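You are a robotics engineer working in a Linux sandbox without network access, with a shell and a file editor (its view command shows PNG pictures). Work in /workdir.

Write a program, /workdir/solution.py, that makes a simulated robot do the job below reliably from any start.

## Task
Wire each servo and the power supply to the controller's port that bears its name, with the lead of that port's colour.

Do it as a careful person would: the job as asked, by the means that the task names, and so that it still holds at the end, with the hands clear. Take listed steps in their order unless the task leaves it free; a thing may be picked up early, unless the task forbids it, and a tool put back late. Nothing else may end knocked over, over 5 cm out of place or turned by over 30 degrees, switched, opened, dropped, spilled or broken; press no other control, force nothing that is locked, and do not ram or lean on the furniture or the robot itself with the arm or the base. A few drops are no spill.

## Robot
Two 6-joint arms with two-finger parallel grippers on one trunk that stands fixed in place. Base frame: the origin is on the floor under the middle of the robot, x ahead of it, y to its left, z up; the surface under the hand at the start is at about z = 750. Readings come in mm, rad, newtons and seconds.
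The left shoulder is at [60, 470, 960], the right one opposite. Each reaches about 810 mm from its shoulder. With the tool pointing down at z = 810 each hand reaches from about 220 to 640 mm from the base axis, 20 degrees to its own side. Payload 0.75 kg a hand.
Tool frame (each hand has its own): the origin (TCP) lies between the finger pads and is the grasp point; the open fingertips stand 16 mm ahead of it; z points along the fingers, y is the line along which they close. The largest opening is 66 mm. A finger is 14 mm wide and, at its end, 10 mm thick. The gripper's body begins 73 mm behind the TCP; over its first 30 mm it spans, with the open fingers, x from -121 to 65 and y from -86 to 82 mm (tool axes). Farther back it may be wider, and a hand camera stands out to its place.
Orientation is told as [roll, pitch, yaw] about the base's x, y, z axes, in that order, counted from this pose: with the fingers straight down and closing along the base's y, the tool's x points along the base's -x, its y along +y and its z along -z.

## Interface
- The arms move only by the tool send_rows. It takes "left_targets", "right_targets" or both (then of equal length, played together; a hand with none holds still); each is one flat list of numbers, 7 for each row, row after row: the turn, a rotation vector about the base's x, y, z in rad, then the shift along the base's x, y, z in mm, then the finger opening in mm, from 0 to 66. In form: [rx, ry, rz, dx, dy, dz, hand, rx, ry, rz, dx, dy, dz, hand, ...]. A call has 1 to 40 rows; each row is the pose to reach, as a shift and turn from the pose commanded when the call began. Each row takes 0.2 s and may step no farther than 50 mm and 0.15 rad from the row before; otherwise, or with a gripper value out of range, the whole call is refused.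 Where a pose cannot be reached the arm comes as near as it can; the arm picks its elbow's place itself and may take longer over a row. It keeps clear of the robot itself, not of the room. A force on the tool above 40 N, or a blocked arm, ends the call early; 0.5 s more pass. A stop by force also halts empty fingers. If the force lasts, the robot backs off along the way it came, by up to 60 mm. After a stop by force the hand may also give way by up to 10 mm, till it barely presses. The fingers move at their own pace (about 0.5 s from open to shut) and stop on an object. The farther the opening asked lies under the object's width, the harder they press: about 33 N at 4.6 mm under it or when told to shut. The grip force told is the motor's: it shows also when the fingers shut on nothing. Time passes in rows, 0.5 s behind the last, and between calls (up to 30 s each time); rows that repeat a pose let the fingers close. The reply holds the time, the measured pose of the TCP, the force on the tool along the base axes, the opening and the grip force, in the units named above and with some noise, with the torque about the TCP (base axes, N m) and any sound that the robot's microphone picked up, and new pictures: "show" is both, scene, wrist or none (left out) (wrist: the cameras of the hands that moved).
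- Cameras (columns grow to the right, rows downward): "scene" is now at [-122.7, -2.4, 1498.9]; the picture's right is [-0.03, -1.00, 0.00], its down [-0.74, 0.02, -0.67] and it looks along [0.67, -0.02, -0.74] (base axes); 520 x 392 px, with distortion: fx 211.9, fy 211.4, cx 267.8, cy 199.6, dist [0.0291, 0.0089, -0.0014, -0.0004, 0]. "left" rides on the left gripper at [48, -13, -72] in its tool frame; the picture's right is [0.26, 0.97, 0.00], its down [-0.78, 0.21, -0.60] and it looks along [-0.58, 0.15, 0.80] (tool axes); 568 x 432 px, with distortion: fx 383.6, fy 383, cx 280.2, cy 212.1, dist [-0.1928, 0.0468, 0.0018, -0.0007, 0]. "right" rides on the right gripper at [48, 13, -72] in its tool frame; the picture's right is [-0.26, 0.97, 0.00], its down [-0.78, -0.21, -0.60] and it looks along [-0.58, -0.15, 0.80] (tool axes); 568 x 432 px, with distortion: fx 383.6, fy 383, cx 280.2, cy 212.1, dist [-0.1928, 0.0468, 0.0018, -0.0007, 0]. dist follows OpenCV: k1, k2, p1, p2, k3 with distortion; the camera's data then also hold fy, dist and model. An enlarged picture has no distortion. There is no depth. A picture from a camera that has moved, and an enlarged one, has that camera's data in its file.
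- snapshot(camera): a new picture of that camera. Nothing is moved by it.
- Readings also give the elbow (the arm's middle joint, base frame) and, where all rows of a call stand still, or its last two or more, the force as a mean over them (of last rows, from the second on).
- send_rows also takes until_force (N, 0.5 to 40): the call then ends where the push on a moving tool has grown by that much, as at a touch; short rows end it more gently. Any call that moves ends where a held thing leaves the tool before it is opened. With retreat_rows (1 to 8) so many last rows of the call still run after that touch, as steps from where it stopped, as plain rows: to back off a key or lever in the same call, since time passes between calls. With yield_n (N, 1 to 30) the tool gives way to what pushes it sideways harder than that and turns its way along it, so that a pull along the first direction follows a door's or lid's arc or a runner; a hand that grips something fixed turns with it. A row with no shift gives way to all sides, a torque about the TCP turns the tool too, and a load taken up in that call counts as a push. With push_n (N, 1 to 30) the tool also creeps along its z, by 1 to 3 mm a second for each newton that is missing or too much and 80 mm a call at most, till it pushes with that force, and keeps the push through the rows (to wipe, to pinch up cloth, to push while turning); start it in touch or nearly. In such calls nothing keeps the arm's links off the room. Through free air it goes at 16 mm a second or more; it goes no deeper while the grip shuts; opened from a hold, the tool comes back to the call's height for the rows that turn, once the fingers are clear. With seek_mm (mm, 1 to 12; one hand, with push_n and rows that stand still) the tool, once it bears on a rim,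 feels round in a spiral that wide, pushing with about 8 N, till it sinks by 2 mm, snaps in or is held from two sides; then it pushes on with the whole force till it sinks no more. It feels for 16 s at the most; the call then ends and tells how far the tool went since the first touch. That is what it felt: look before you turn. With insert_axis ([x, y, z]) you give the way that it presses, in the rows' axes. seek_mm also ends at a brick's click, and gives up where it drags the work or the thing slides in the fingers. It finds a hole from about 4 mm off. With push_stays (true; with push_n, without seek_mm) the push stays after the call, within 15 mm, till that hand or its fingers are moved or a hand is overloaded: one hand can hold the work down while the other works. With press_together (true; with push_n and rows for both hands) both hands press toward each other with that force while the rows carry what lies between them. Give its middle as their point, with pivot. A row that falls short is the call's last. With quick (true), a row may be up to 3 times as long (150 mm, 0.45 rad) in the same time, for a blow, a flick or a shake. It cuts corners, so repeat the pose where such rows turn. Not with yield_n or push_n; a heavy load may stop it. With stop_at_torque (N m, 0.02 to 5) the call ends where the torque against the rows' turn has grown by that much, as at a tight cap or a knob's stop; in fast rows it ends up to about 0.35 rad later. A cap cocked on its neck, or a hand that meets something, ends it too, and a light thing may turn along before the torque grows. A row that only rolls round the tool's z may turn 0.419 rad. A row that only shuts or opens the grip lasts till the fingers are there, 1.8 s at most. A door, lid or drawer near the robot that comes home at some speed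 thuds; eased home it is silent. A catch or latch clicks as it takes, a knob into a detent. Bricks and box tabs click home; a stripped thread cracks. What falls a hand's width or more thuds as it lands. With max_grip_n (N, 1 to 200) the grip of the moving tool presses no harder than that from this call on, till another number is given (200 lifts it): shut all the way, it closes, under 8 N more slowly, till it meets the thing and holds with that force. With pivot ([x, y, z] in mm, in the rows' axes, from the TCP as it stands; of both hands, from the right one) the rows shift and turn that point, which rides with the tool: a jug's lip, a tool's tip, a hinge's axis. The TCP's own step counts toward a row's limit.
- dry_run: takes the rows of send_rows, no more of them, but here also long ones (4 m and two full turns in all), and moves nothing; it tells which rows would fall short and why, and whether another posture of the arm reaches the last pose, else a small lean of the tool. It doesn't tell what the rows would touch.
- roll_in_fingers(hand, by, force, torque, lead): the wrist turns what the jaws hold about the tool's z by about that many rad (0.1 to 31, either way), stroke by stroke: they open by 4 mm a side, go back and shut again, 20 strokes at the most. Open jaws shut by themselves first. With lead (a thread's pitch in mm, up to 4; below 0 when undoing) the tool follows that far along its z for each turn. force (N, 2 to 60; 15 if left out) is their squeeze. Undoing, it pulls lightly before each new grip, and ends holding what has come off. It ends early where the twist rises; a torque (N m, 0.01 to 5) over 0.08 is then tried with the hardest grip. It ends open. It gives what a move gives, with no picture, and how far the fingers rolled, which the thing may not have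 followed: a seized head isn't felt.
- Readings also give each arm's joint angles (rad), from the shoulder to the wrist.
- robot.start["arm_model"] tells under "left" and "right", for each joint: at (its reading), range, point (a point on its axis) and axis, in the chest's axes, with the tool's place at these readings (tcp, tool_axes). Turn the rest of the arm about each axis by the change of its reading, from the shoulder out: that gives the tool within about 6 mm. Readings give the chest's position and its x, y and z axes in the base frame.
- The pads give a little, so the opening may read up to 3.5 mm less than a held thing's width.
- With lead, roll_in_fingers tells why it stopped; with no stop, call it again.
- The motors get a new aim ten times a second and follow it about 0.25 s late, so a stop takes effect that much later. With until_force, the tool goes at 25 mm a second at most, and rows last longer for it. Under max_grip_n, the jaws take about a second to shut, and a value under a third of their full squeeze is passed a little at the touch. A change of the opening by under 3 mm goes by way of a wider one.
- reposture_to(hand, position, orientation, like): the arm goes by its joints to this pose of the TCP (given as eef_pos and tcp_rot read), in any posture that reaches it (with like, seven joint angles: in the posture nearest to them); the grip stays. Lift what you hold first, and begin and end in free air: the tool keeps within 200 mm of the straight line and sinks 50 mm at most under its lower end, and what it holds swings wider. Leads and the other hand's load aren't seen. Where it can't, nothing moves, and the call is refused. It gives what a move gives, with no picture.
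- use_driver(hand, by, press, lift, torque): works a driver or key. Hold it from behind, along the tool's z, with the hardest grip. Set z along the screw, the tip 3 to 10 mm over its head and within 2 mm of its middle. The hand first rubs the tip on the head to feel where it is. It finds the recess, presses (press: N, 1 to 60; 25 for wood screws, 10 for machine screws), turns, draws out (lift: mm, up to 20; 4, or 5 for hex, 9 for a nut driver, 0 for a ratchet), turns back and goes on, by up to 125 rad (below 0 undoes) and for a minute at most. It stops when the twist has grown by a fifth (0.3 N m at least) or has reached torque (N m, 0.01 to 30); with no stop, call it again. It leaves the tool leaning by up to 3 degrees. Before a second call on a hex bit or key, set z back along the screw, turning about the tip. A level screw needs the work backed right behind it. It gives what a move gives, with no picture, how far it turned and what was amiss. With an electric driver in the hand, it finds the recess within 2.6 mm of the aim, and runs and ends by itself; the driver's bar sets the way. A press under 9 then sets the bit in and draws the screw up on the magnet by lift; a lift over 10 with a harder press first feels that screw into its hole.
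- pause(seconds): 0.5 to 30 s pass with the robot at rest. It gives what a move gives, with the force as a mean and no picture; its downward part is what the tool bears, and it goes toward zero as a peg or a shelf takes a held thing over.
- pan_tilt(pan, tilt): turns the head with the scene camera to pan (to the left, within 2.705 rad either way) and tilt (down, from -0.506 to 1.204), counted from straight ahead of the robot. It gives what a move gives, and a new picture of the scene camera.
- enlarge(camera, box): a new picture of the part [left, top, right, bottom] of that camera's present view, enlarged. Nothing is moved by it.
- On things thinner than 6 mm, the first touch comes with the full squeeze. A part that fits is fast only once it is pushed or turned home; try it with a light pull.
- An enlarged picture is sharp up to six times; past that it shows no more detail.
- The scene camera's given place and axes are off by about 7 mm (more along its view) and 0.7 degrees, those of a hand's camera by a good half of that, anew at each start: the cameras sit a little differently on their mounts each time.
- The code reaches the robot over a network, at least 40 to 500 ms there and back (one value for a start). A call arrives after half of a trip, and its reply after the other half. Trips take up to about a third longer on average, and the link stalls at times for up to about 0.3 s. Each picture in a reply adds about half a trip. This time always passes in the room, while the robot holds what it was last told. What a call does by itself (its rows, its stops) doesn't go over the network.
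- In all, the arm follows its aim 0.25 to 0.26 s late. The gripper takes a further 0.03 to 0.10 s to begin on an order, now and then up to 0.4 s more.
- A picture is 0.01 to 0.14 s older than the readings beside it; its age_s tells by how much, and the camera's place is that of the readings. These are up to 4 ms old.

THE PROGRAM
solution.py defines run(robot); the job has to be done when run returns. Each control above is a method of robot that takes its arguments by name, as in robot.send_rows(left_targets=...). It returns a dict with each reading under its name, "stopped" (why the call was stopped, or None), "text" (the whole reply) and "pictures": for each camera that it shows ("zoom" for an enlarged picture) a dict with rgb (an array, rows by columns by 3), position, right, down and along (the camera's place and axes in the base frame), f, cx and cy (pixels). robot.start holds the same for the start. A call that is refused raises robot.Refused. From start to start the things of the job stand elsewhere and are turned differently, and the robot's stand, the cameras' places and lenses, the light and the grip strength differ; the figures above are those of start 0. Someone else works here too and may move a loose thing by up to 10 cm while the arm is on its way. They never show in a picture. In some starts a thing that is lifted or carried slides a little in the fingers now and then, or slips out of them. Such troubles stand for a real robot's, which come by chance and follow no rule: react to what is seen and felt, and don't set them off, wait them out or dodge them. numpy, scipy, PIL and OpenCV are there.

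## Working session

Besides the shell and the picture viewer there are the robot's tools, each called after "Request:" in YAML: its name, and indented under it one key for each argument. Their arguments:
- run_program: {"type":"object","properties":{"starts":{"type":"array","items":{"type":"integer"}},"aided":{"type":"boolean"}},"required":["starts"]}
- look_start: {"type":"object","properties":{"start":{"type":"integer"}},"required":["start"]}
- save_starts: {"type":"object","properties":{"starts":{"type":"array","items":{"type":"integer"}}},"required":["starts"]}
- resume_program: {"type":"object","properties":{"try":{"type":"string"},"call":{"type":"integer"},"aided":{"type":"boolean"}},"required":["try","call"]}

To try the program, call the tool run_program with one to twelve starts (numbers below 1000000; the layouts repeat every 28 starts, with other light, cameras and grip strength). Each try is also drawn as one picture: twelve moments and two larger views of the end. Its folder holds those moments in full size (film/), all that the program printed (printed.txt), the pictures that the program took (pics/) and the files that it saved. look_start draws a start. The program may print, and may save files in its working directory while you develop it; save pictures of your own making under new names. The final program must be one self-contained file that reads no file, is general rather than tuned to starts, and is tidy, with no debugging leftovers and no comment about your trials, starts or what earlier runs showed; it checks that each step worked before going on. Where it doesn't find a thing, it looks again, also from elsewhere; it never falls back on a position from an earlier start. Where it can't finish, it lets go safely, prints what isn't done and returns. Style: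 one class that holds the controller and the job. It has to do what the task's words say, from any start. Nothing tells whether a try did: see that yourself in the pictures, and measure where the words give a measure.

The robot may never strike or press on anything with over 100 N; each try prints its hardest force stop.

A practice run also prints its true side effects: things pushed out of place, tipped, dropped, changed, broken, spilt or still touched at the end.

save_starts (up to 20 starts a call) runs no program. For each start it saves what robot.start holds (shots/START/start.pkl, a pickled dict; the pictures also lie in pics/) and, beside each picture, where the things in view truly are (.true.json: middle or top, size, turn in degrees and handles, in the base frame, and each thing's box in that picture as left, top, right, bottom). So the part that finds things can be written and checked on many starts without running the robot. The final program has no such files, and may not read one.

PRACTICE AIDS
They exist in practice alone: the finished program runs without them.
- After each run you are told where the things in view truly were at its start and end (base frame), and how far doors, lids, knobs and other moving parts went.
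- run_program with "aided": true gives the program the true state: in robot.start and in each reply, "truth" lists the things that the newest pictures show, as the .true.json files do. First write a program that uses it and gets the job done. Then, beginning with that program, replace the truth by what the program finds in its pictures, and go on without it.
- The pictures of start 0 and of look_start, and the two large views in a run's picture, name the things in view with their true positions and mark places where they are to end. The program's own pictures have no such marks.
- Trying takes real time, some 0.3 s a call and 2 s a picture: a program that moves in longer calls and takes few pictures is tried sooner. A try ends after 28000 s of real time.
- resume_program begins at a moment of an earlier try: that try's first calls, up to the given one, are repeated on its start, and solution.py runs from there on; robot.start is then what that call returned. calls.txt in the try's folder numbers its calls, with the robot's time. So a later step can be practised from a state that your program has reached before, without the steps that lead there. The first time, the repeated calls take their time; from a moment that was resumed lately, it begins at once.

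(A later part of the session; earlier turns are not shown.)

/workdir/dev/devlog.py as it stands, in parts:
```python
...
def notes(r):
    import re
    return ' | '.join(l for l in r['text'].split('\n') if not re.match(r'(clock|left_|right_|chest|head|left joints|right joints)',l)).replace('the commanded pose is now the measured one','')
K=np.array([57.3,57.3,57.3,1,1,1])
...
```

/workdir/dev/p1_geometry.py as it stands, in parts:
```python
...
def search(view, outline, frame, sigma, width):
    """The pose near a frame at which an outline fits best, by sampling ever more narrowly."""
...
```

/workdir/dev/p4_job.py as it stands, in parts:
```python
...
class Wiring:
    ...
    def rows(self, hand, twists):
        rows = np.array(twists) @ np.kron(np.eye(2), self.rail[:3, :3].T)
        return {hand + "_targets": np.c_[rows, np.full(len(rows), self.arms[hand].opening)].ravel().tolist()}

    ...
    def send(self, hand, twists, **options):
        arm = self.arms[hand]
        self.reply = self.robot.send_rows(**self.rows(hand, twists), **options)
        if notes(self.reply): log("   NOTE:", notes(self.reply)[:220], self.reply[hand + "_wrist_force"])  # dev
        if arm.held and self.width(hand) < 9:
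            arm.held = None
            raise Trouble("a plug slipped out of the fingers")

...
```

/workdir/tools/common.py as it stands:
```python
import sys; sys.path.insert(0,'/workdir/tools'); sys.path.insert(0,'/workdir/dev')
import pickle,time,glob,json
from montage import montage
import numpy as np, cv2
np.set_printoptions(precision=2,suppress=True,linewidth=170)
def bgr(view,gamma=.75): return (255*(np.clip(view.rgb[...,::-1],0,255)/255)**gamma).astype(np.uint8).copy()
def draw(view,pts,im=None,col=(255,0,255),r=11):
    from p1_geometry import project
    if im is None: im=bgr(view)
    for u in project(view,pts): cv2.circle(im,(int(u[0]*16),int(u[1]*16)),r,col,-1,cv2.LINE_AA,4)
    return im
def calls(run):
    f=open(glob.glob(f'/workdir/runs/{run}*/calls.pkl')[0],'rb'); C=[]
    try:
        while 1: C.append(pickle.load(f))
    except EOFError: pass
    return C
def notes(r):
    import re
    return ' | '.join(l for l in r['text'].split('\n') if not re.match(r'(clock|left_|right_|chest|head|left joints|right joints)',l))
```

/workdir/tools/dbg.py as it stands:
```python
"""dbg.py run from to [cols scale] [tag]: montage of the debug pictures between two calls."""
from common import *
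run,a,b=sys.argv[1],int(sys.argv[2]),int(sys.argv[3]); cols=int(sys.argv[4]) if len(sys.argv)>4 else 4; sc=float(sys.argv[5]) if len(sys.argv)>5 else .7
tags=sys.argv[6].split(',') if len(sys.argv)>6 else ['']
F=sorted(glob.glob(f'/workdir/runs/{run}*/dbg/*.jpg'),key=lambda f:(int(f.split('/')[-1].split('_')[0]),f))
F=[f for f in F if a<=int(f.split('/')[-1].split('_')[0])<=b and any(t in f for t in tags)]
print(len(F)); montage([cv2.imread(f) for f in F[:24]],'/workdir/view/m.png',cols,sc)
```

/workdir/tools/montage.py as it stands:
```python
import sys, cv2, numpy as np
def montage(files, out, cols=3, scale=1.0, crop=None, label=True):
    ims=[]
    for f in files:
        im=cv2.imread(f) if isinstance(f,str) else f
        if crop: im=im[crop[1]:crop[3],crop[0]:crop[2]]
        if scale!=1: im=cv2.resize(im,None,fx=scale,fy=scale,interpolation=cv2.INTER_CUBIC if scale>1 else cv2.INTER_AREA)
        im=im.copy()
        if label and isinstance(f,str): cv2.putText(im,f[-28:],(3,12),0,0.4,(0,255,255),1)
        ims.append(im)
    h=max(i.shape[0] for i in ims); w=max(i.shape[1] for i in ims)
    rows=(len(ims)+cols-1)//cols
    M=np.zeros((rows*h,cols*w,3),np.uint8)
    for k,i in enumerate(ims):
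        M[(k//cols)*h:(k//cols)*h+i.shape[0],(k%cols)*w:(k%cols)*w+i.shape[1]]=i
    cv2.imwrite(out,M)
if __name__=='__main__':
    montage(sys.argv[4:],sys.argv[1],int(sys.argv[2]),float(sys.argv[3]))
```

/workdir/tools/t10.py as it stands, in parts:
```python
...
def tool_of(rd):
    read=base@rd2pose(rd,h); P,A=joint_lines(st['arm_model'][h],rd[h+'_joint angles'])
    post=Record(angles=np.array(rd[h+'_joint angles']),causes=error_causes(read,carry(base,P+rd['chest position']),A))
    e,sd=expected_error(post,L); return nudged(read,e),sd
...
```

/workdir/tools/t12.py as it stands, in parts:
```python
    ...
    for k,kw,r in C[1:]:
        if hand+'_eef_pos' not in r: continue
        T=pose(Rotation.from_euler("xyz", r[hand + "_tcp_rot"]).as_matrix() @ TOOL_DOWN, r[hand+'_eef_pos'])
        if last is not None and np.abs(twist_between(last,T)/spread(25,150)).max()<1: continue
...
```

View /workdir/runs/012_start0/film.png

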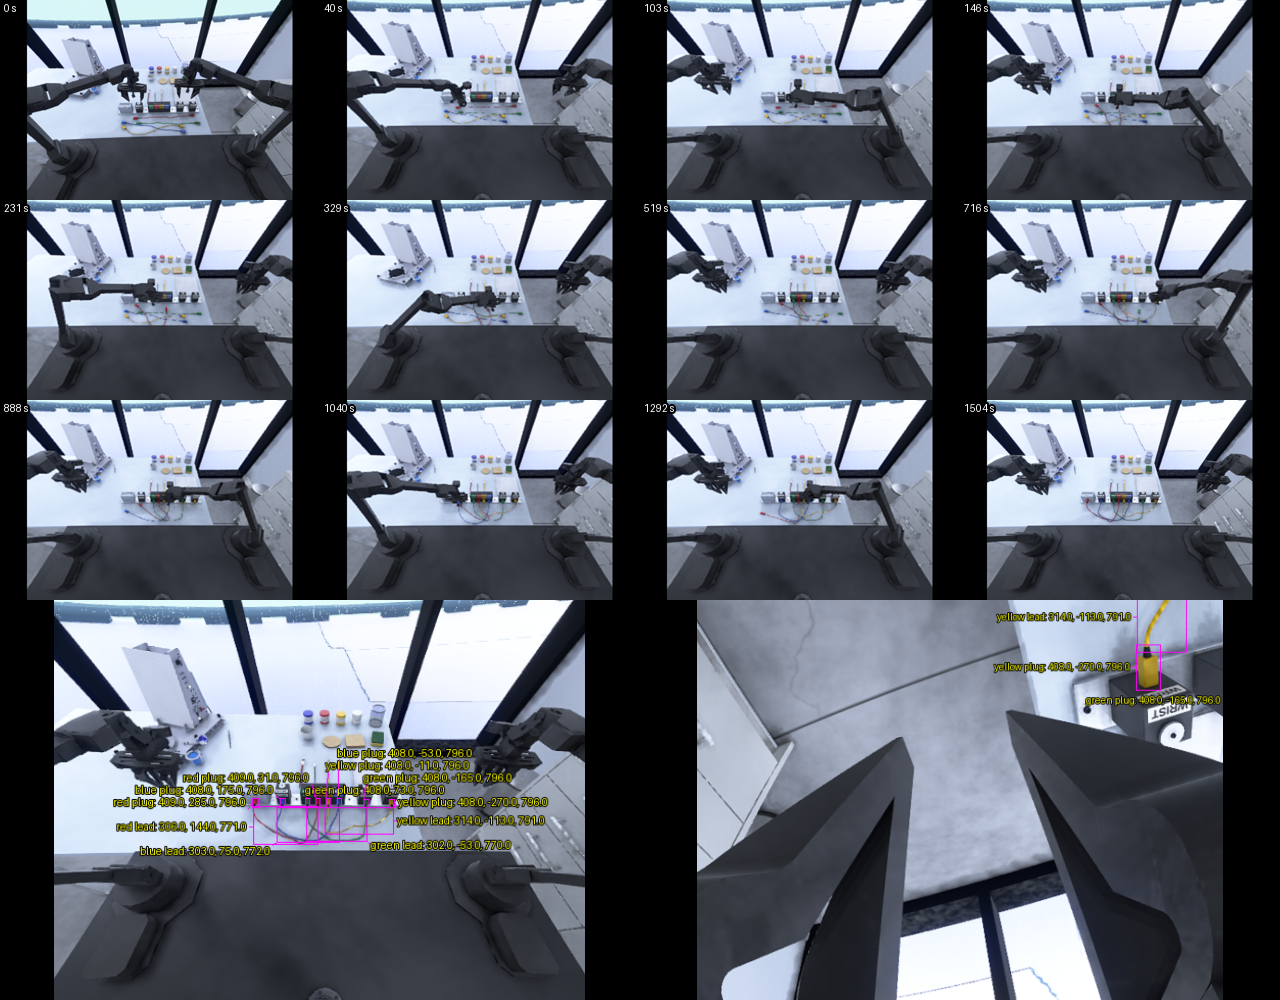

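```bash
cd /workdir && python3 - <<'EOF'
import re
s=open('dev/devlog.py').read()
s=s.replace("r'(clock|left_|right_|chest|head|left joints|right joints)'","r'(clock|left_|right_|chest|head|left joints|right joints|stops so far)'")
open('dev/devlog.py','w').write(s)
EOF
cd tools; python3 dbg.py 012 0 900 2 0.85 survey; cd ..; grep -v "stops so far: 1 \[" runs/012*/out.txt | awk -F'[][]' '$2>=54 && $2<=122' | cut -c1-200
```

```text
17
[54]    option connect blue [-89.4 281.2] left (18, 0, 0, 2, False) 0.05 7.38
[54] STEP connect right red [ -36.4 -275.     6.4] -> 21.0 (28, 8, 30, 2, False) 3.01  t 89.4
[55]    go right [-90.5  21.  145. ] n 0 miss [ 0.7  0.6  0.3 -4.1  3.9  1.2] F [-3.2, -9.7, -0.3]
[56]    go right [-75.5  21.   82.9] n 0 miss [-0.1  0.4 -0.4  2.  -2.9 -5.2] F [1.1, 1.9, 2.7]
[58]   learn right 269 1.0 [ 0.   0.2  0.1 -0.4  0.2  0.4] sd [0.5 0.5 0.5 1.9 1.5 2.1] True
[60]    go right [ -58.9 -255.1  145. ] n 0 miss [  0.4   2.   -0.3  -0.7  -6.8 -18.2] F [2.8, 3.2, -1.9]
[62]    go right [ -58.9 -255.1   63.6] n 1 miss [ 0.1 -0.3  0.2  2.7  3.6  1.1] F [-2.8, -2.7, 2.4]
[64]   see red [ -35.5 -276.5    7. ] [ -0.7  -0.5 -88.5] 74 1.0
[65]    run_up right [ -44.9 -268.1   32.1] n 1 miss [ 0.2 -0.2 -0.1  0.5 -0.9 -0.3] F [-2.2, -2.0, 2.4]
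[67]   see red [ -35.4 -276.6    7.7] [ -0.9  -0.4 -88.3] 74 1.0
[68]    go right [ -40.  -272.9   19.9] n 0 miss [ 0.1 -0.1  0.  -0.7 -1.  -0.3] F [-1.4, -1.5, 3.0]
[69]   closed 15.1 before [ 0.5 -0.9 13.9] [-21.2  20.2 -31.9]
[71]    go right [ -49.6 -261.7   46.5] n 1 miss [ 0.4 -0.3  0.1  1.   1.7  2.7] F [1.3, -0.5, -5.2]
[73]   held [ 0.6 -0.1 14.4] [-2.4 27.3 -0.1] 48 0.98 at [ -45.8 -267.5   31.6] w 15.0
[74]    go right [ -74.7 -263.    94.8] n 0 miss [-0.8  0.3 -0.2 -3.9 -4.6 -2.9] F [4.7, 3.9, -3.7]
[75]    go right [-75.7  20.5  95. ] n 0 miss [-0.1 -0.5  0.1  0.6  4.3 -1. ] F [-3.5, -8.9, 1.1]
[77]   held [ 0.7 -0.1 13.8] [-4.1 26.7 -1.2] 45 0.92 at [-70.8  17.1  83.3] w 15.0
[78]    go right [-54.2  20.2  58.8] n 0 miss [ 0.  -0.2  0.1  2.5 -0.4 -1.1] F [-4.1, -9.0, 0.9]
[79]    run_up right [-42.2  20.2  58.8] n 1 miss [-0.2  0.3 -0.4  0.8 -1.2  0.9] F [-3.6, -9.2, 0.8]
[81]   held [ 0.7 -0.2 14.1] [-4.3 27.1 -1.1] 47 1.0 at [-36.9  22.2  45. ] w 15.0
[81]   learn right 49 1.0 [-0.   0.1 -0.  -1.4 -0.1 -0.4] sd [0.5 0.5 0.5 1.5 1.5 1.5] True
[86]    run_up right [-35.4  20.2  59. ] n 4 miss [-0.  -0.1 -0.1  1.6  2.3  3.6] F [-2.5, -6.1, -0.1]
[88]   held [ 0.7 -0.1 14.1] [-3.9 27.2 -1. ] 41 0.95 at [-31.2  18.9  42.8] w 14.7
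[88]   learn right 46 1.0 [-0.1  0.  -0.  -0.7 -0.2  0.3] sd [0.5 0.5 0.5 1.5 1.5 1.5] True
[93]    run_up right [-31.9  20.3  59. ] n 4 miss [ 0.   0.2 -0.1  1.5  0.6  1.9] F [-4.5, -8.7, 1.4]
[94]    NOTE: the right tool went since the first touch: [0.5, 0.5, 2.1] | stops so far: 1 | stopped in row 2 (right hand): the arm was blocked;  [-1.1, -2.5, -0.5]
[94]   pushed [-24.5  26.3  44.3]
[97]   held [ 0.9 -0.  13.9] [-2.4 27.6 -0.5] 42 0.98 at [-26.1  27.8  44.6] w 14.6
[97]   pulled; short 11.49 [2.3, 4.4, 0.3]
[100]   held [ 0.5 -0.1 14.2] [-2.6 28.8 -0.8] 40 0.98 at [-52.9  23.4  33. ] w 14.6
[101]    go right [-55.   20.5  58.8] n 0 miss [ 0.3 -0.1 -0.4  0.2 -0.1  1.6] F [0.7, 0.0, -3.7]
[102] TROUBLE the hand did not get where it was sent
[103]    go right [-75.   21.9  69.1] n 0 miss [ 0.3 -0.3  0.2 -0.6  1.2  6.1] F [4.3, 10.1, -3.4]
[104]    go right [-76.9 -39.7  63. ] n 0 miss [-0.3  0.2 -0.2  1.3 -2.5 -3.4] F [3.3, 7.2, -3.8]
[107]    go right [-76.9 -39.7  20.1] n 2 miss [ 0.4 -0.1  0.2 -1.3  1.5  0.3] F [-2.2, -7.5, 5.5]
[114]   plug red [-69. -40.   6.] 0 2.75 1.0
[114]   plug red [-32.5 208.2   6.3] 50 2.59 1.0
[114]   plug yellow [-135.3 -172.9    6.4] -100 3.36 1.0
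[114]   plug yellow [-134.1  270.4    6.4] 50 3.11 0.68
[114]   plug green [-100.   167.9    6.5] 89 3.24 1.0
[114]   plug green [-109.8 -302.5    6.5] -91 3.22 1.0
[114]   plug blue [-179.7 -179.7    6.4] -99 3.27 1.0
[114]   plug blue [-89.4 281.2   6.4] 76 3.15 1.0
[115]    option connect red [-69. -40.] left (18, 0, 0, 2, False) 0.04 2.87
[116]    option connect red [-32.5 208.2] left (23, 0, -15, 2, False) 1.94 7.22
[117]    option connect yellow [-135.3 -172.9] right (18, 0, 15, 2, False) 0.95 6.55
[118]    option connect yellow [-134.1  270.4] left (23, 0, 0, 2, False) 0.21 5.66
[119]    option connect green [-100.   167.9] left (18, 0, 0, 2, True) 0.8 2.7
[120]    option connect green [-109.8 -302.5] right (18, 0, 0, 2, False) 0.05 3.99
[121]    option connect blue [-179.7 -179.7] right (18, -8, 15, 2, False) 1.13 6.58
[122]    option connect blue [-89.4 281.2] left (18, 0, 0, 2, False) 0.05 6.77
[122] STEP connect left green [-100.   167.9    6.5] -> 63.0 (18, 0, 0, 2, True) 0.8  t 212.6
```

View /workdir/view/m.png

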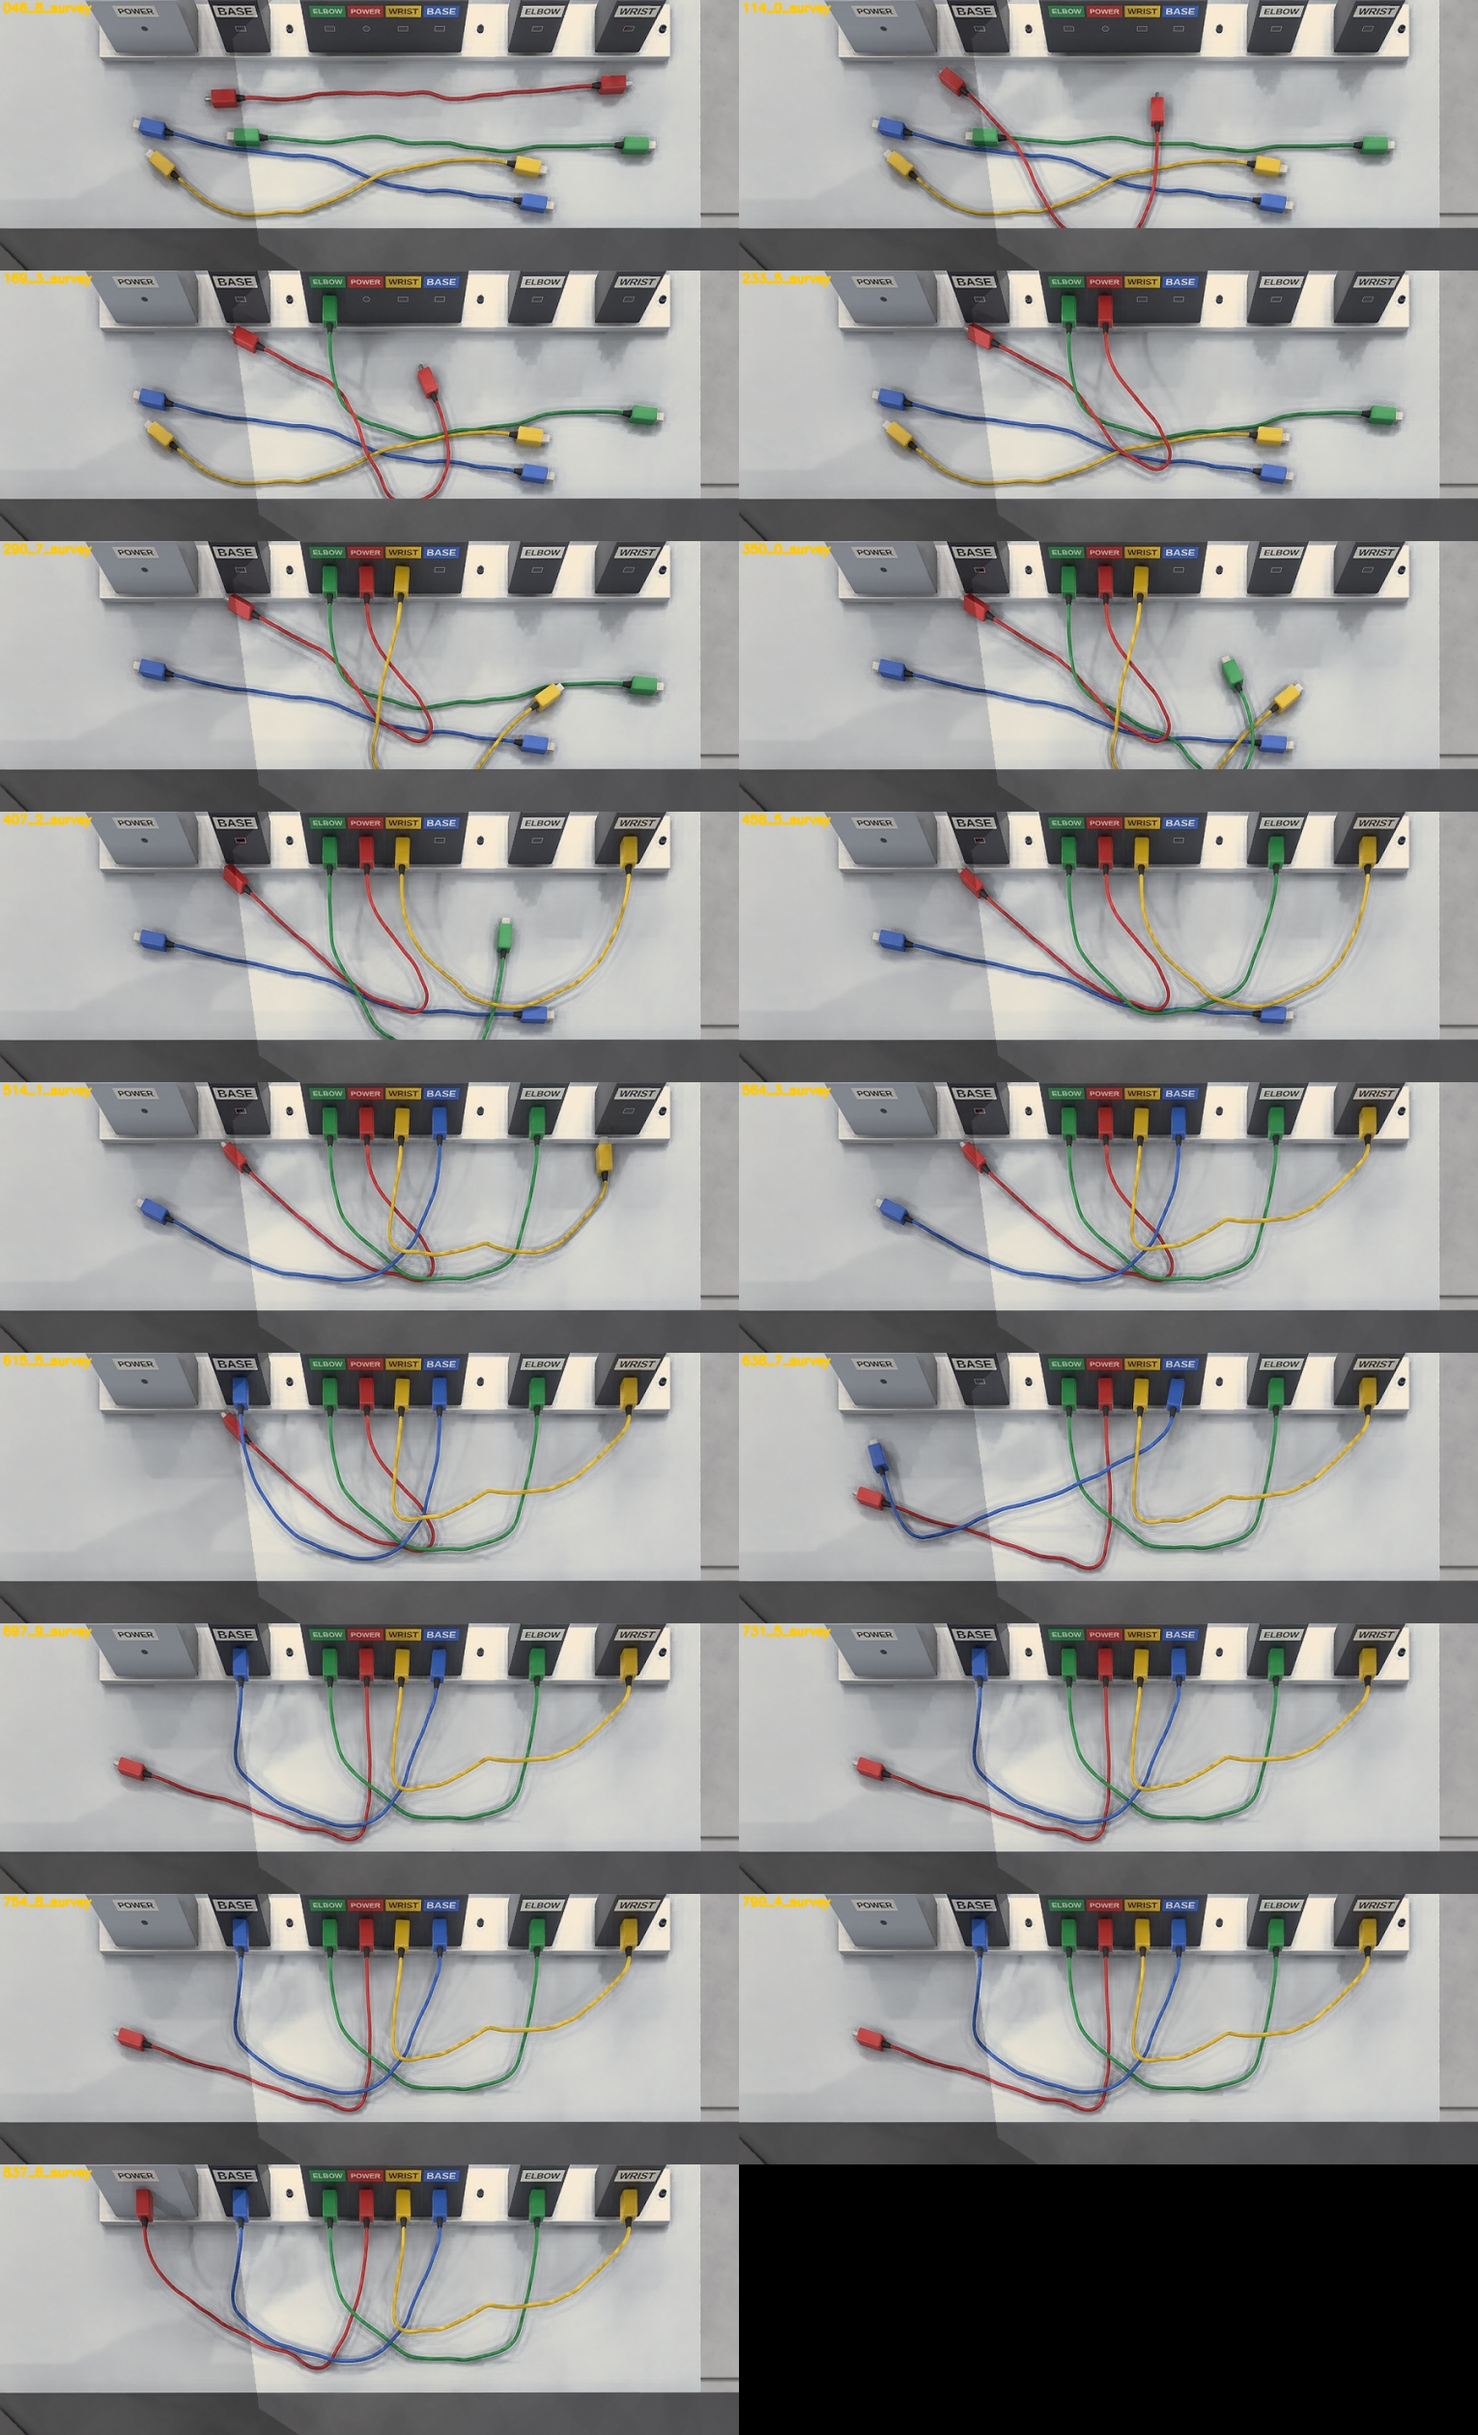

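```bash
cd /workdir && cat > tools/moves.py <<'EOF'
"""moves.py run from to: commanded and measured moves."""
from common import *
from p1_geometry import *
C=calls(sys.argv[1]); a,b=int(sys.argv[2]),int(sys.argv[3])
np.set_printoptions(precision=1,suppress=True,linewidth=200)
prev=None
for i,(k,kw,r) in enumerate(C):
    if 'left_eef_pos' in r:
        if a<=i<=b and k=='send_rows':
            h='left' if 'left_targets' in kw else 'right'
            rows=np.reshape(kw[h+'_targets'],(-1,7))
            d=np.subtract(r[h+'_eef_pos'],prev[h+'_eef_pos'])
            print(i,h[0],len(rows),'cmd',rows[-1,3:6],'got',d,'pos',np.array(r[h+'_eef_pos']),'F',np.array(r[h+'_wrist_force']),'J',np.round(r[h+'_joint angles'],2).tolist() if len(sys.argv)>4 else '',notes(r)[:150].replace('stops so far: 1',''))
        prev=r
EOF
cd tools; python3 moves.py 012 75 102 j | cut -c1-250; echo; python3 moves.py 012 318 340| cut -c1-200; cd ..;  grep -v "stops so far: 1 \[" runs/012*/out.txt | awk -F'[][]' '$2>=313 && $2<=340' | cut -c1-200
```

```text
75 r 14 cmd [ -4.5 280.   -6.4] got [ -5.  275.7  -5.4] pos [354.5  23.1 846.6] F [-3.5 -8.9  1.1] J [1.19, 0.78, 0.0, 1.18, -0.54, 1.06, 1.39] 
78 r 6 cmd [ 21.8   3.6 -37.6] got [ 19.3   4.  -36.5] pos [373.6  27.5 809.9] F [-4.1 -9.   0.9] J [1.15, 0.86, 0.0, 1.14, -0.54, 0.97, 1.37] 
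79 r 9 cmd [14.3 -0.5 -1.2] got [13.5  0.7 -2.1] pos [387.1  28.2 807.8] F [-3.6 -9.2  0.8] J [1.13, 0.88, 0.0, 1.11, -0.54, 0.96, 1.34] 
82 r 9 cmd [ 7.8 -1.   1.8] got [ 8.6 -1.1  0.7] pos [396.   27.1 808.4] F [-3.6 -9.8  2. ] J [1.12, 0.89, 0.0, 1.08, -0.54, 0.97, 1.33] 
83 r 9 cmd [-0.8  0.1  1.1] got [-1.1  0.1  0.1] pos [394.9  27.2 808.5] F [-4.6 -9.1  2. ] J [1.12, 0.89, 0.0, 1.08, -0.53, 0.98, 1.32] 
84 r 9 cmd [ 0.3 -0.   1. ] got [ 0.3 -0.8 -0.5] pos [395.2  26.4 808. ] F [-3.6 -7.8  1.5] J [1.12, 0.89, 0.0, 1.08, -0.54, 0.98, 1.32] 
85 r 9 cmd [-0.   0.8  1.5] got [0.5 3.  4.3] pos [395.7  29.4 812.3] F [-2.3 -6.1  0.9] J [1.12, 0.9, 0.0, 1.06, -0.53, 0.99, 1.32] 
86 r 9 cmd [-0.5 -2.2 -2.8] got [-2.1 -4.5 -6.4] pos [393.6  24.9 805.9] F [-2.5 -6.1 -0.1] J [1.12, 0.88, 0.0, 1.11, -0.54, 0.96, 1.33] 
89 r 9 cmd [5.1 2.3 3.3] got [6.3 3.  7.6] pos [400.   28.  813.7] F [ -3.8 -10.1   1.4] J [1.11, 0.89, 0.0, 1.07, -0.54, 0.98, 1.32] 
90 r 9 cmd [-1.2 -0.7 -4.3] got [-1.  -1.2 -5.4] pos [399.   26.8 808.3] F [-4.  -9.4  2.1] J [1.12, 0.9, 0.0, 1.06, -0.54, 0.99, 1.32] 
91 r 9 cmd [-0.2  0.5  1.1] got [0.5 1.8 1.8] pos [399.5  28.6 810.1] F [-3.8 -9.3  0.7] J [1.11, 0.91, 0.0, 1.05, -0.53, 1.0, 1.31] 
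92 r 9 cmd [-0.7 -1.3 -0.7] got [-0.3 -1.8  0.3] pos [399.2  26.8 810.4] F [ -5.  -10.2   1. ] J [1.11, 0.9, 0.0, 1.06, -0.53, 0.99, 1.31] 
93 r 9 cmd [-0.4  0.5 -1. ] got [-1.9 -0.1 -2.9] pos [397.3  26.7 807.5] F [-4.5 -8.7  1.4] J [1.12, 0.9, 0.0, 1.08, -0.54, 0.98, 1.33] 
94 r 2 cmd [0. 0. 0.] got [ 3.5  5.4 -0.6] pos [400.8  32.1 806.9] F [-1.1 -2.5 -0.5] J [1.09, 0.91, 0.0, 1.05, -0.46, 0.96, 1.15] the right tool went since the first touch: [0.5, 0.5, 2.1] |  | stopped in row 2 (right hand): the arm was blocked; the
95 r 2 cmd [-3. -0.  0.] got [-1.3  1.5  0.3] pos [399.5  33.6 807.2] F [1.  3.1 0. ] J [1.1, 0.91, 0.0, 1.05, -0.46, 0.96, 1.16] 
98 r 5 cmd [-26.   -0.1   0. ] got [-26.8  -4.  -11.4] pos [372.6  29.5 795.7] F [ 4.8 10.8 -3.9] J [1.14, 0.88, 0.0, 1.14, -0.48, 0.94, 1.22] 
101 r 4 cmd [ 3.5 -1.6 13.9] got [ 3.3 -1.5 12.3] pos [375.9  28.  808.2] F [ 0.7  0.  -3.7] J [1.16, 0.88, 0.0, 1.12, -0.59, 0.99, 1.39] 
102 r 9 cmd [12.1 -0.2  1.6] got [12.2  1.2 11.8] pos [388.1  29.2 820. ] F [-2.4 -5.1 -0.4] J [1.15, 0.87, 0.0, 1.09, -0.59, 1.0, 1.38] 

318 r 19 cmd [ 40.4 133.7  -1.7] got [ 41.2 134.4   1.9] pos [ 358.7 -168.   846.6] F [-3.4 -4.4  0.9] J  
321 r 6 cmd [ 19.8  -0.7 -39.4] got [ 17.7  -0.5 -39. ] pos [ 376.6 -168.2  807.7] F [-3.2 -3.9  2.1] J  
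322 r 9 cmd [13.9 -0.2 -0.4] got [15.3  0.7 -0.5] pos [ 391.9 -167.5  807.2] F [-4.1 -4.8  0.9] J  
325 r 9 cmd [ 5.9 -1.  -0.2] got [ 5.6 -2.2 -0.3] pos [ 397.7 -169.5  806.9] F [-4.2 -4.   0.5] J  
326 r 9 cmd [0.3 1.2 0.1] got [0.1 1.4 0.6] pos [ 397.8 -168.1  807.5] F [-3.4 -4.8  1.2] J  
329 r 9 cmd [ 3.8 -0.4 -0.7] got [ 3.1 -0.9 -2.5] pos [ 401.1 -168.8  805. ] F [-3.4 -3.2  1.4] J  
330 r 9 cmd [0.7 0.5 1.8] got [ 1.9 -0.2  4.4] pos [ 403.  -169.   809.4] F [-3.8 -4.6  1.2] J  
331 r 9 cmd [-1.2  0.7 -2.6] got [-2.6  2.1 -3.3] pos [ 400.4 -166.9  806.1] F [-4.  -4.1  2. ] J  
332 r 9 cmd [ 1.4 -1.4  0.7] got [ 2.2 -3.   1. ] pos [ 402.6 -169.9  807.1] F [-4.2 -4.1  0.4] J  
333 r 9 cmd [-0.8  1.6 -0.3] got [-0.3  3.5 -1. ] pos [ 402.3 -166.4  806.1] F [-3.9 -4.7  1.2] J  
334 r 2 cmd [0. 0. 0.] got [ 3.6  0.3 -3.8] pos [ 405.9 -166.1  802.3] F [-8.   2.8 -4.6] J  the right tool went since the first touch: [0.9, -1.6, -2.3] | 
335 r 2 cmd [-3. -0.  0.] got [ 0.2 -0.8  0.2] pos [ 406.1 -166.9  802.5] F [-6.2  4.5 -6.2] J  
338 r 5 cmd [-26.   -0.1   0. ] got [ -3.6 -13.6   7.6] pos [ 402.5 -180.8  810.4] F [ 4.5  4.6 -3.5] J  
[313]   closed 14.7 before [ 1.2  0.7 11.7] [ 0.3 18.1 -0.1]
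[314]    go right [-109.2 -302.8   46.5] n 0 miss [ 0.6 -1.  -0.   1.4  3.4  6.8] F [-0.1, -0.5, -4.0]
[316]   held [ 1.3 -0.1 11. ] [ 0.2 17.7 -0.2] 40 0.98 at [-110.9 -308.3   29. ] w 14.7
[317]    go right [-110.4 -306.    92.9] n 0 miss [-0.2  0.  -0.   0.1 -1.   0.5] F [-0.2, 0.2, -4.9]
[318]    go right [ -71.7 -175.1   92.9] n 0 miss [-0.5 -1.9  0.5 -0.8 -0.7 -3.6] F [-3.4, -4.4, 0.9]
[320]   held [ 1.4 -0.1 11.1] [-0.2 18.  -0.7] 43 0.96 at [ -68.7 -173.8   85.9] w 14.8
[321]    go right [ -50.7 -175.2   57.2] n 0 miss [ 0.  -0.3 -0.5  2.1 -0.3 -0.4] F [-3.2, -3.9, 2.1]
[322]    run_up right [ -38.7 -175.2   57.2] n 1 miss [-0.4  0.3 -0.1 -1.4 -0.9  0.1] F [-4.1, -4.8, 0.9]
[324]   held [ 1.4 -0.1 11. ] [-0.6 17.8 -0.8] 44 1.0 at [ -35.  -174.1   46.3] w 14.7
[324]   learn right 53 1.0 [ 0.1  0.  -0.  -1.3 -0.2  0.3] sd [0.5 0.5 0.5 1.5 1.5 1.5] True
[326]    run_up right [ -31.6 -175.2   57.1] n 2 miss [ 0.2  0.   0.1  0.2 -0.2 -0.5] F [-3.4, -4.8, 1.2]
[328]   held [ 1.6 -0.  10.8] [-0.4 17.7 -0.5] 42 0.93 at [ -29.8 -174.8   46.8] w 14.7
[328]   learn right 30 1.0 [ 0.   0.  -0.  -0.9  0.   0.4] sd [0.5 0.5 0.5 1.5 1.5 1.5] True
[333]    run_up right [ -27.9 -175.2   56.9] n 4 miss [-0.   0.  -0.1 -0.5 -1.9  0.7] F [-3.9, -4.7, 1.2]
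[334]   pushed [ -22.1 -172.9   41.8]
[337]   held [ 2.  -0.  10.4] [-0.8 15.7  0. ] 33 0.63 at [ -22.4 -174.1   42.4] w 14.7
[337]   held [ 2.3  0.  10.2] [-0.8 14.2 -0.6] 46 0.7 at [ -22.8 -174.1   42.5] w 14.7
[337]   pulled; short 8.19 [-7.8, 3.1, -4.7]
[340]   held [ 2.4 -0.  10.3] [-1.3 13.4 -0.6] 43 0.86 at [ -26.4 -187.8   49.9] w 14.7
[340] TROUBLE the green plug sits badly in the fingers
```

```bash
cd /workdir && cat > solution.py <<'EOF'
import numpy as np, pickle
def run(robot):
    out=[]
    def send(rows):
        rows=np.array(rows,float)
        r=robot.send_rows(right_targets=np.c_[np.zeros((len(rows),3)),rows,np.zeros(len(rows))].ravel().tolist())
        return r
    def rec(tag,r,cmd):
        out.append((tag,np.array(cmd,float),{k:v for k,v in r.items() if k.startswith('right') or k=='clock'}))
    X=np.array([1.,0,0])
    P={'A':[-3.3,-11,-18.7,-22,-22,-18.7,-11,-3.3,0],
       'B':[-3.3,-11,-18.7,-22,-22,-18.7,-13,-8,-5,-3,-1.8,-1,-.5,-.2,0],
       'C':[-4,-14,-26,-36,-40,-40,-36,-28,-20,-14,-10,-8,-7,-6,-5,-4,-3,-2,-1.5,-1,-.5,0],
       'D':[-3.3,-11,-18.7,-22,-22,-18.7,-11,-3.3,0,0,0,0,0,0]}
    for k,p in P.items():
        for i in range(8):
            r=send(np.array(p)[:,None]*X); rec(k,r,[0,0,0])
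        rec(k+'p',robot.pause(seconds=2),[0,0,0])
    c=np.zeros(3)
    for name,d,n in (('x+',(0.5,0,0),16),('z+',(0,0,.7),24),('z-',(0,0,-.7),24),('y+',(0,.7,0),20),('y-',(0,-.7,0),30)):
        for i in range(n):
            c+=d; rec(name,send([np.array(d)/2,d]),c)
    pickle.dump(out,open('exp.pkl','wb'))
EOF
```

```text
(no output)
```

Request:
resume_program:
  try: "012_start0"
  call: 78

```text
start 0: the program ran to its end; ended at 385 s after 150 calls; force stops 0; side effects: rig red lead b is still touched; picture: runs/013_start0/film.png
truly, at the start (base frame, mm): green lead middle [318.0, -58.0, 753.0]; green plug middle [324.0, 177.0, 756.0], turned -1.0 degrees; green plug middle [314.0, -292.0, 756.0], turned 179.0 degrees; red lead middle [379.0, -30.0, 753.0]; red plug middle [370.0, 204.0, 756.0], turned 2.0 degrees; red plug middle [387.0, -265.0, 756.0], turned -178.0 degrees; yellow lead middle [265.0, 65.0, 754.0]; yellow plug middle [289.0, 278.0, 756.0], turned -41.0 degrees; yellow plug middle [288.0, -161.0, 756.0], turned 168.0 degrees; blue lead middle [287.0, 61.0, 753.0]; blue plug middle [334.0, 290.0, 756.0], turned -14.0 degrees; blue plug middle [244.0, -169.0, 756.0], turned 170.0 degrees; flat brush middle [620.0, 115.0, 754.0], turned -2.0 degrees; liner brush middle [615.0, 50.0, 753.0], turned 3.0 degrees; fat round brush middle [620.0, -15.0, 754.0], turned -1.0 degrees; small canvas panel middle [633.0, -238.0, 755.0], turned -92.0 degrees
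truly, at the end (base frame, mm): green lead middle [318.0, -57.0, 753.0]; green plug middle [323.0, 177.0, 756.0], turned -1.0 degrees; green plug middle [314.0, -292.0, 756.0], turned 179.0 degrees; red lead middle [276.0, 85.0, 760.0]; red plug middle [394.0, 215.0, 757.0], turned -44.0 degrees; red plug middle [381.0, 24.0, 779.0], turned -89.0 degrees; yellow lead middle [264.0, 65.0, 754.0]; yellow plug middle [289.0, 280.0, 756.0], turned -40.0 degrees; yellow plug middle [288.0, -163.0, 756.0], turned 171.0 degrees; blue lead middle [287.0, 61.0, 753.0]; blue plug middle [334.0, 290.0, 756.0], turned -14.0 degrees; blue plug middle [244.0, -169.0, 756.0], turned 170.0 degrees; liner brush middle [615.0, 50.0, 753.0], turned 3.0 degrees; fat round brush middle [620.0, -15.0, 754.0], turned -1.0 degrees; flat brush middle [620.0, 115.0, 754.0], turned -2.0 degrees; small canvas panel middle [635.0, -235.0, 752.0], turned -88.0 degrees
```

```bash
cd /workdir && cat > tools/t13.py <<'EOF'
from common import *
np.set_printoptions(precision=1,suppress=True,linewidth=220)
O=pickle.load(open(glob.glob('/workdir/runs/013*/exp.pkl')[0],'rb'))
p0=np.array(O[0][2]['right_eef_pos'])
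for k in 'ABCD':
    P=np.array([r['right_eef_pos'] for t,c,r in O if t==k])-p0
    J=np.array([r['right_joint angles'] for t,c,r in O if t==k])*1000
    print(k,'mean',P.mean(0),'sd',P.std(0),'z',P[:,2],'Jsd',J.std(0), 'after pause',[np.array(r['right_eef_pos'])-p0-P[-1] for t,c,r in O if t==k+'p'])
for k in ('x+','z+','z-','y+','y-'):
    P=np.array([r['right_eef_pos'] for t,c,r in O if t==k])-p0
    J=np.array([r['right_joint angles'] for t,c,r in O if t==k])*1000
    print(k); print(P.T); print((J-J[0]).astype(int).T[[0,1,3,4,5,6]])
EOF
cd tools; python3 t13.py
```

```text
A mean [-0.  -0.1 -1.1] sd [0.7 0.8 1.5] z [ 0.  -0.6 -1.1 -2.2  0.  -4.6  0.4 -0.5] Jsd [1.  2.  0.  3.6 0.9 1.2 2.4] after pause [array([0.2, 0.2, 0. ])]
B mean [-0.2  0.5 -0.9] sd [0.4 0.5 0.6] z [ 0.2 -0.5 -1.3 -0.5 -1.  -1.1 -2.  -1.2] Jsd [0.4 0.7 0.  3.  1.  1.4 1.5] after pause [array([0.2, 0.2, 0.1])]
C mean [-0.1  0.7 -0.1] sd [0.6 0.8 0.6] z [-1.  -0.6  1.  -0.3 -0.4  0.4 -0.2  0.4] Jsd [1.2 3.1 0.  4.3 1.  1.4 1.9] after pause [array([0.2, 0.3, 0.1])]
D mean [ 0.2  0.  -2. ] sd [0.6 1.4 1.5] z [-0.4 -0.8 -0.5 -1.  -3.8 -4.7 -1.9 -3. ] Jsd [1.5 1.  0.  4.8 1.1 2.2 1.3] after pause [array([0.2, 0.4, 0.2])]
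x+
[[ 2.   2.   2.   2.1  2.3  2.4  4.   4.3  4.8  4.9  5.1  6.   6.2  6.4  6.6  8.2]
 [-0.6 -0.5 -0.4 -0.3  0.1  0.2  0.8  1.6  1.5  1.5  1.5  1.2  1.2  1.2  1.1  0.3]
 [-2.1 -2.  -2.  -2.  -1.4 -1.4 -0.8 -0.1 -0.3 -0.2 -0.2 -0.2 -0.2 -0.2  0.1  0.1]]
[[  0   0   0   0   0   0  -3  -3  -3  -3  -5  -5  -7  -7  -7 -10]
 [  0   0   1   1   1   1   3   7   7   7   7   8   8   8   8   8]
 [  0  -1  -1  -1  -5  -5 -12 -19 -19 -20 -20 -22 -22 -22 -24 -26]
 [  0   0   2   2   2   2   4   6   6   6   6   7   7   7   7   7]
 [  0   0   1   1   1   1   3   7   7   7   7   7   8   8   8   8]
 [  0   0  -2  -2  -5  -5  -9 -12 -12 -14 -14 -16 -16 -16 -18 -19]]
z+
[[ 8.3  8.3  8.3  8.3  8.3  8.2  8.7  8.7  8.7  8.5  8.3  8.3  8.3  8.2  8.1  8.1  8.1  8.1  8.1  7.9  7.9  8.   7.8  7.9]
 [ 0.4  0.4  0.5  0.4  0.4 -0.2  0.9  0.8  0.9  0.6  0.6  0.6  0.7  0.6  0.4  0.3  0.2  0.  -0.1 -0.5 -0.5 -0.5 -0.8 -0.9]
 [ 0.   0.   0.  -0.1  0.   0.   1.7  1.8  1.9  1.8  2.3  2.5  2.6  2.7  2.7  2.8  3.   3.   3.   2.9  3.1  3.4  3.6  3.9]]
[[  0   0   0   0   0   0   0   0   0   0   0   0   0   0   0   0   0   0   0   0   0   0   0   0]
 [  0   0   2   2   2   2   2   2   2   2   2   2   2   2   2   2   2   0   0   0   0   0   0  -1]
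 [  0   0   0   0   0  -1  -8  -8  -8  -8 -12 -12 -12 -12 -14 -12 -12 -12 -12 -12 -12 -12 -12 -12]
 [  0   0   0   2   2   2   4   4   6   6   7   7   7   9   9   9   9   9   9  11  11  11  13  13]
 [  0   0   0   0   0   6   9   9  11  13  16  18  18  18  20  20  20  20  20  23  23  23  27  28]
 [  0  -2  -2  -4  -2  -4  -7  -7  -7 -11 -13 -13 -13 -14 -18 -18 -18 -18 -18 -20 -20 -20 -21 -21]]
z-
[[ 8.   8.   8.1  8.1  8.1  8.1  8.2  8.1  8.1  8.1  8.2  8.2  8.2  8.3  8.6  8.7  8.7  8.8  9.1  9.   9.   9.   9.   9.2]
 [-1.1 -1.  -0.8 -0.6 -0.6 -0.4  0.1  0.1  0.1  0.1  0.2  0.2  0.2  0.4  1.5  1.7  1.7  1.9  2.5  2.4  2.3  1.9  1.9  2. ]
 [ 4.1  4.3  4.6  4.8  4.9  5.   5.2  4.8  4.8  4.8  4.9  4.9  4.9  4.9  4.9  4.8  4.7  4.6  4.1  3.9  3.6  2.2  2.1  2. ]]
[[  0   0   0   0   0   0   0   0   0   0   0   0   0   0   0   0   0   0   0   0  -2  -2  -2  -2]
 [  0   0   0   0   0  -2  -2  -2  -2  -2  -2  -2  -2  -2  -2  -2   0   0   1   1   1   3   3   3]
 [  0  -2  -2  -2  -2  -2  -2   0   2   0   0   0   0   0   0   0   0   0   2   2   2   2   2   2]
 [  0   0   0   0   0   0   0   0   0   0   0   0   0   0  -2  -2  -2  -4  -6  -6  -6  -6  -6  -7]
 [  0   0   0   0   0  -1  -5  -7  -8  -8  -8  -8  -8  -8 -14 -14 -15 -15 -22 -22 -22 -22 -22 -24]
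 [  0   0   0   0   0   0   0   3   3   3   3   3   3   5   7   7   7   8  12  12  12  12  12  15]]
y+
[[ 9.1  9.1  9.1  9.4  9.5  9.9 10.6  9.5  9.5  9.8  9.8  9.5  9.9 10.6 10.4 10.5 10.5  9.5  9.5  9.6]
 [ 1.9  1.8  1.8  2.3  2.5  3.1  4.2  5.4  5.6  6.7  6.8  6.7  8.2  9.   9.8 11.2 11.3 12.1 12.2 13. ]
 [ 1.7  1.   0.9  0.   0.  -0.5  0.  -0.2 -0.4 -0.1 -0.1 -1.7 -0.3 -0.5 -0.1  0.2  0.2 -0.1 -0.1 -0.7]]
[[  0   0   0   0   2   2   2   3   3   3   3   5   5   5   5   7   7   9   9   9]
 [  0   2   4   7   7  11  18  18  19  25  25  28  30  33  35  40  42  42  42  47]
 [  0   0   0  -7  -7 -12 -25 -25 -28 -39 -39 -40 -49 -54 -61 -74 -74 -74 -75 -82]
 [  0   0   0   0   0   0   1   1   1   3   3   3   5   5   7   8   8   8   8   8]
 [  0   0   0   3   3   5  12  12  16  19  19  19  23  24  28  34  34  34  34  38]
 [  0   0   0   0   0   0  -3  -3  -3  -5  -5  -5  -7  -8  -8 -12 -12 -12 -12 -14]]
y-
[[  9.7   9.7   9.6   9.6   9.7   8.7   8.1   8.4   7.8   7.8   7.5   7.5   6.5   6.5   6.5   6.5   6.3   7.    6.9   6.6   6.1   6.2   6.2   7.1   7.1   6.7   6.5   6.5   6.3   7.2]
 [ 13.1  13.2  13.2  13.5  13.4  11.5  10.3  10.    7.6   7.5   6.5   6.4   4.1   4.    2.9   2.8   1.7   0.6   0.4  -0.8  -1.9  -1.9  -2.1  -4.7  -4.7  -5.9  -6.3  -6.3  -7.   -8.2]
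 [ -0.7  -0.7  -1.   -1.2  -1.5  -4.2  -5.6  -6.7  -9.9  -9.9 -10.8 -10.8 -14.1 -13.9 -15.5 -15.3 -16.3 -16.1 -16.1 -15.8 -16.7 -16.5 -16.1 -15.8 -15.6 -16.1 -15.2 -15.  -15.4 -15.3]]
[[  0   0   0   0   0   0   0   0  -2  -2  -2  -2  -2  -2  -4  -4  -4  -6  -6  -7  -7  -7  -7 -11 -11 -11 -11 -11 -11 -13]
 [  0   0   0   0   2   0   0   0   0   0   0  -1  -1  -1  -3  -3  -5  -8  -8 -14 -17 -19 -19 -24 -26 -29 -33 -35 -35 -38]
 [  0  -2   0   0   0  10  15  19  29  29  35  35  47  49  54  56  63  68  70  78  89  89  91 101 101 111 115 117 120 125]
 [  0   0   0   0   0   0   0   0   0   0  -1  -1  -3  -3  -5  -5  -5  -7  -7  -8 -10 -10 -10 -12 -12 -14 -14 -14 -15 -15]
 [  0   0  -1  -3  -3  -7  -8 -12 -15 -15 -17 -17 -22 -22 -26 -26 -31 -35 -35 -40 -45 -45 -45 -50 -50 -54 -56 -56 -57 -63]
 [  0   0   0   0   0   2   2   2   2   2   4   4   9   9   9   9  11  11  11  14  20  20  20  20  20  21  21  21  25  25]]
```

```bash
cd /workdir && cat > tools/pushes.py <<'EOF'
"""pushes.py run...: drift before the first touch of every push."""
from common import *
from p1_geometry import *
import re
np.set_printoptions(precision=1,suppress=True,linewidth=220)
for run in sys.argv[1:]:
  for d in sorted(glob.glob(f'/workdir/runs/{run}*/calls.pkl')):
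    C=calls(d.split('/')[-2]); L=open(d.replace('calls.pkl','out.txt')).read().splitlines(); prev=None
    for i,(k,kw,r) in enumerate(C):
        if 'left_eef_pos' not in r: continue
        if 'seek_mm' in kw:
            h='left' if 'left_targets' in kw else 'right'
            m=re.search(r'first touch: \[(.*?)\]',r['text']); since=np.array(eval(m.group(1))) if m else np.zeros(3)
            tot=np.subtract(r[h+'_eef_pos'],prev[h+'_eef_pos'])
            ru=[l for l in L if 'run_up' in l and int(l[1:l.index(']')])<i][-1]
            miss=np.array(re.search(r'miss \[(.*?)\]',ru).group(1).split(),float)[3:]
            print(d.split('/')[-2],i,h[0],'start err',-miss,'touch err',(tot-since-miss),'since',since,'drot',np.degrees(np.subtract(r[h+'_tcp_rot'],prev[h+'_tcp_rot'])),'dt %.1f'%(r['clock']-prev['clock']),'snap' if 'snap' in r['text'] else 'FAIL')
        prev=r
EOF
cd tools; python3 pushes.py 012; python3 dbg.py 012 470 512 4 0.6
```

```text
012_start0 94 r start err [-1.5 -0.6 -1.9] touch err [ 1.5  4.3 -4.6] since [0.5 0.5 2.1] drot [-0.2  2.9  6.1] dt 12.1 FAIL
012_start0 159 l start err [-0.1 -0.4 -0.1] touch err [ 3.5 -2.3 -0.3] since [8.6 1.  0.7] drot [ 2.4  2.9 -1.4] dt 9.3 snap
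012_start0 223 l start err [ 0.1 -0.9  1.8] touch err [ 4.8 -0.9  0.6] since [6.8 0.4 0.3] drot [ 1.3  1.5 -1.1] dt 3.9 snap
012_start0 280 l start err [ 0.3 -0.5  0.7] touch err [ 3.4 -2.1 -0.5] since [8.3 3.6 3.2] drot [ 0.6  4.5 -4.6] dt 11.3 snap
012_start0 334 r start err [ 0.5  1.9 -0.7] touch err [ 3.2  3.8 -2.2] since [ 0.9 -1.6 -2.3] drot [-0.7  2.4  2.6] dt 17.6 FAIL
012_start0 397 r start err [ 1.3 -2.7 -0.4] touch err [6.4 0.3 0.1] since [5.4 0.2 0.2] drot [-0.4  0.7 -0.1] dt 4.4 snap
012_start0 448 r start err [-0.3 -0.5 -0.4] touch err [ 5.2  1.2 -0.4] since [ 7.  -0.6  0.3] drot [-0.9  1.6  1.1] dt 5.2 snap
012_start0 504 r start err [-0.6  0.4 -0.3] touch err [ 2.6  1.4 -1.2] since [ 8.3 -1.1  1.7] drot [-1.3  2.4  0.9] dt 7.1 snap
012_start0 554 r start err [1.6 0.9 0.2] touch err [3.6 1.6 0.1] since [ 8.4 -1.1  0.6] drot [-0.8  1.7  0. ] dt 3.9 snap
012_start0 605 l start err [ 0.9  1.4 -0.1] touch err [ 5.6 -0.7  0.2] since [ 6.5 -0.1  0.3] drot [ 1.2  1.8 -0.7] dt 4.1 snap
012_start0 687 l start err [-1.3 -1.2 -1.4] touch err [ 4.  -1.8 -1.8] since [8.6 1.1 0.7] drot [ 1.9  1.5 -0.7] dt 8.8 snap
012_start0 721 r start err [0.  1.4 0.2] touch err [0.3 2.4 0. ] since [ 1.4 -0.6  0.3] drot [-0.4  1.9  2.8] dt 17.5 FAIL
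012_start0 780 r start err [0.1 0.4 1. ] touch err [0.4 0.8 1.1] since [ 0.9 -1.1  0.1] drot [-0.5  0.9  3.2] dt 17.4 FAIL
012_start0 827 l start err [-0.5  0.4  0.9] touch err [ 6.  -0.5  0.1] since [5.8 0.  0.4] drot [ 0.8  1.6 -0.5] dt 4.1 snap
14
```

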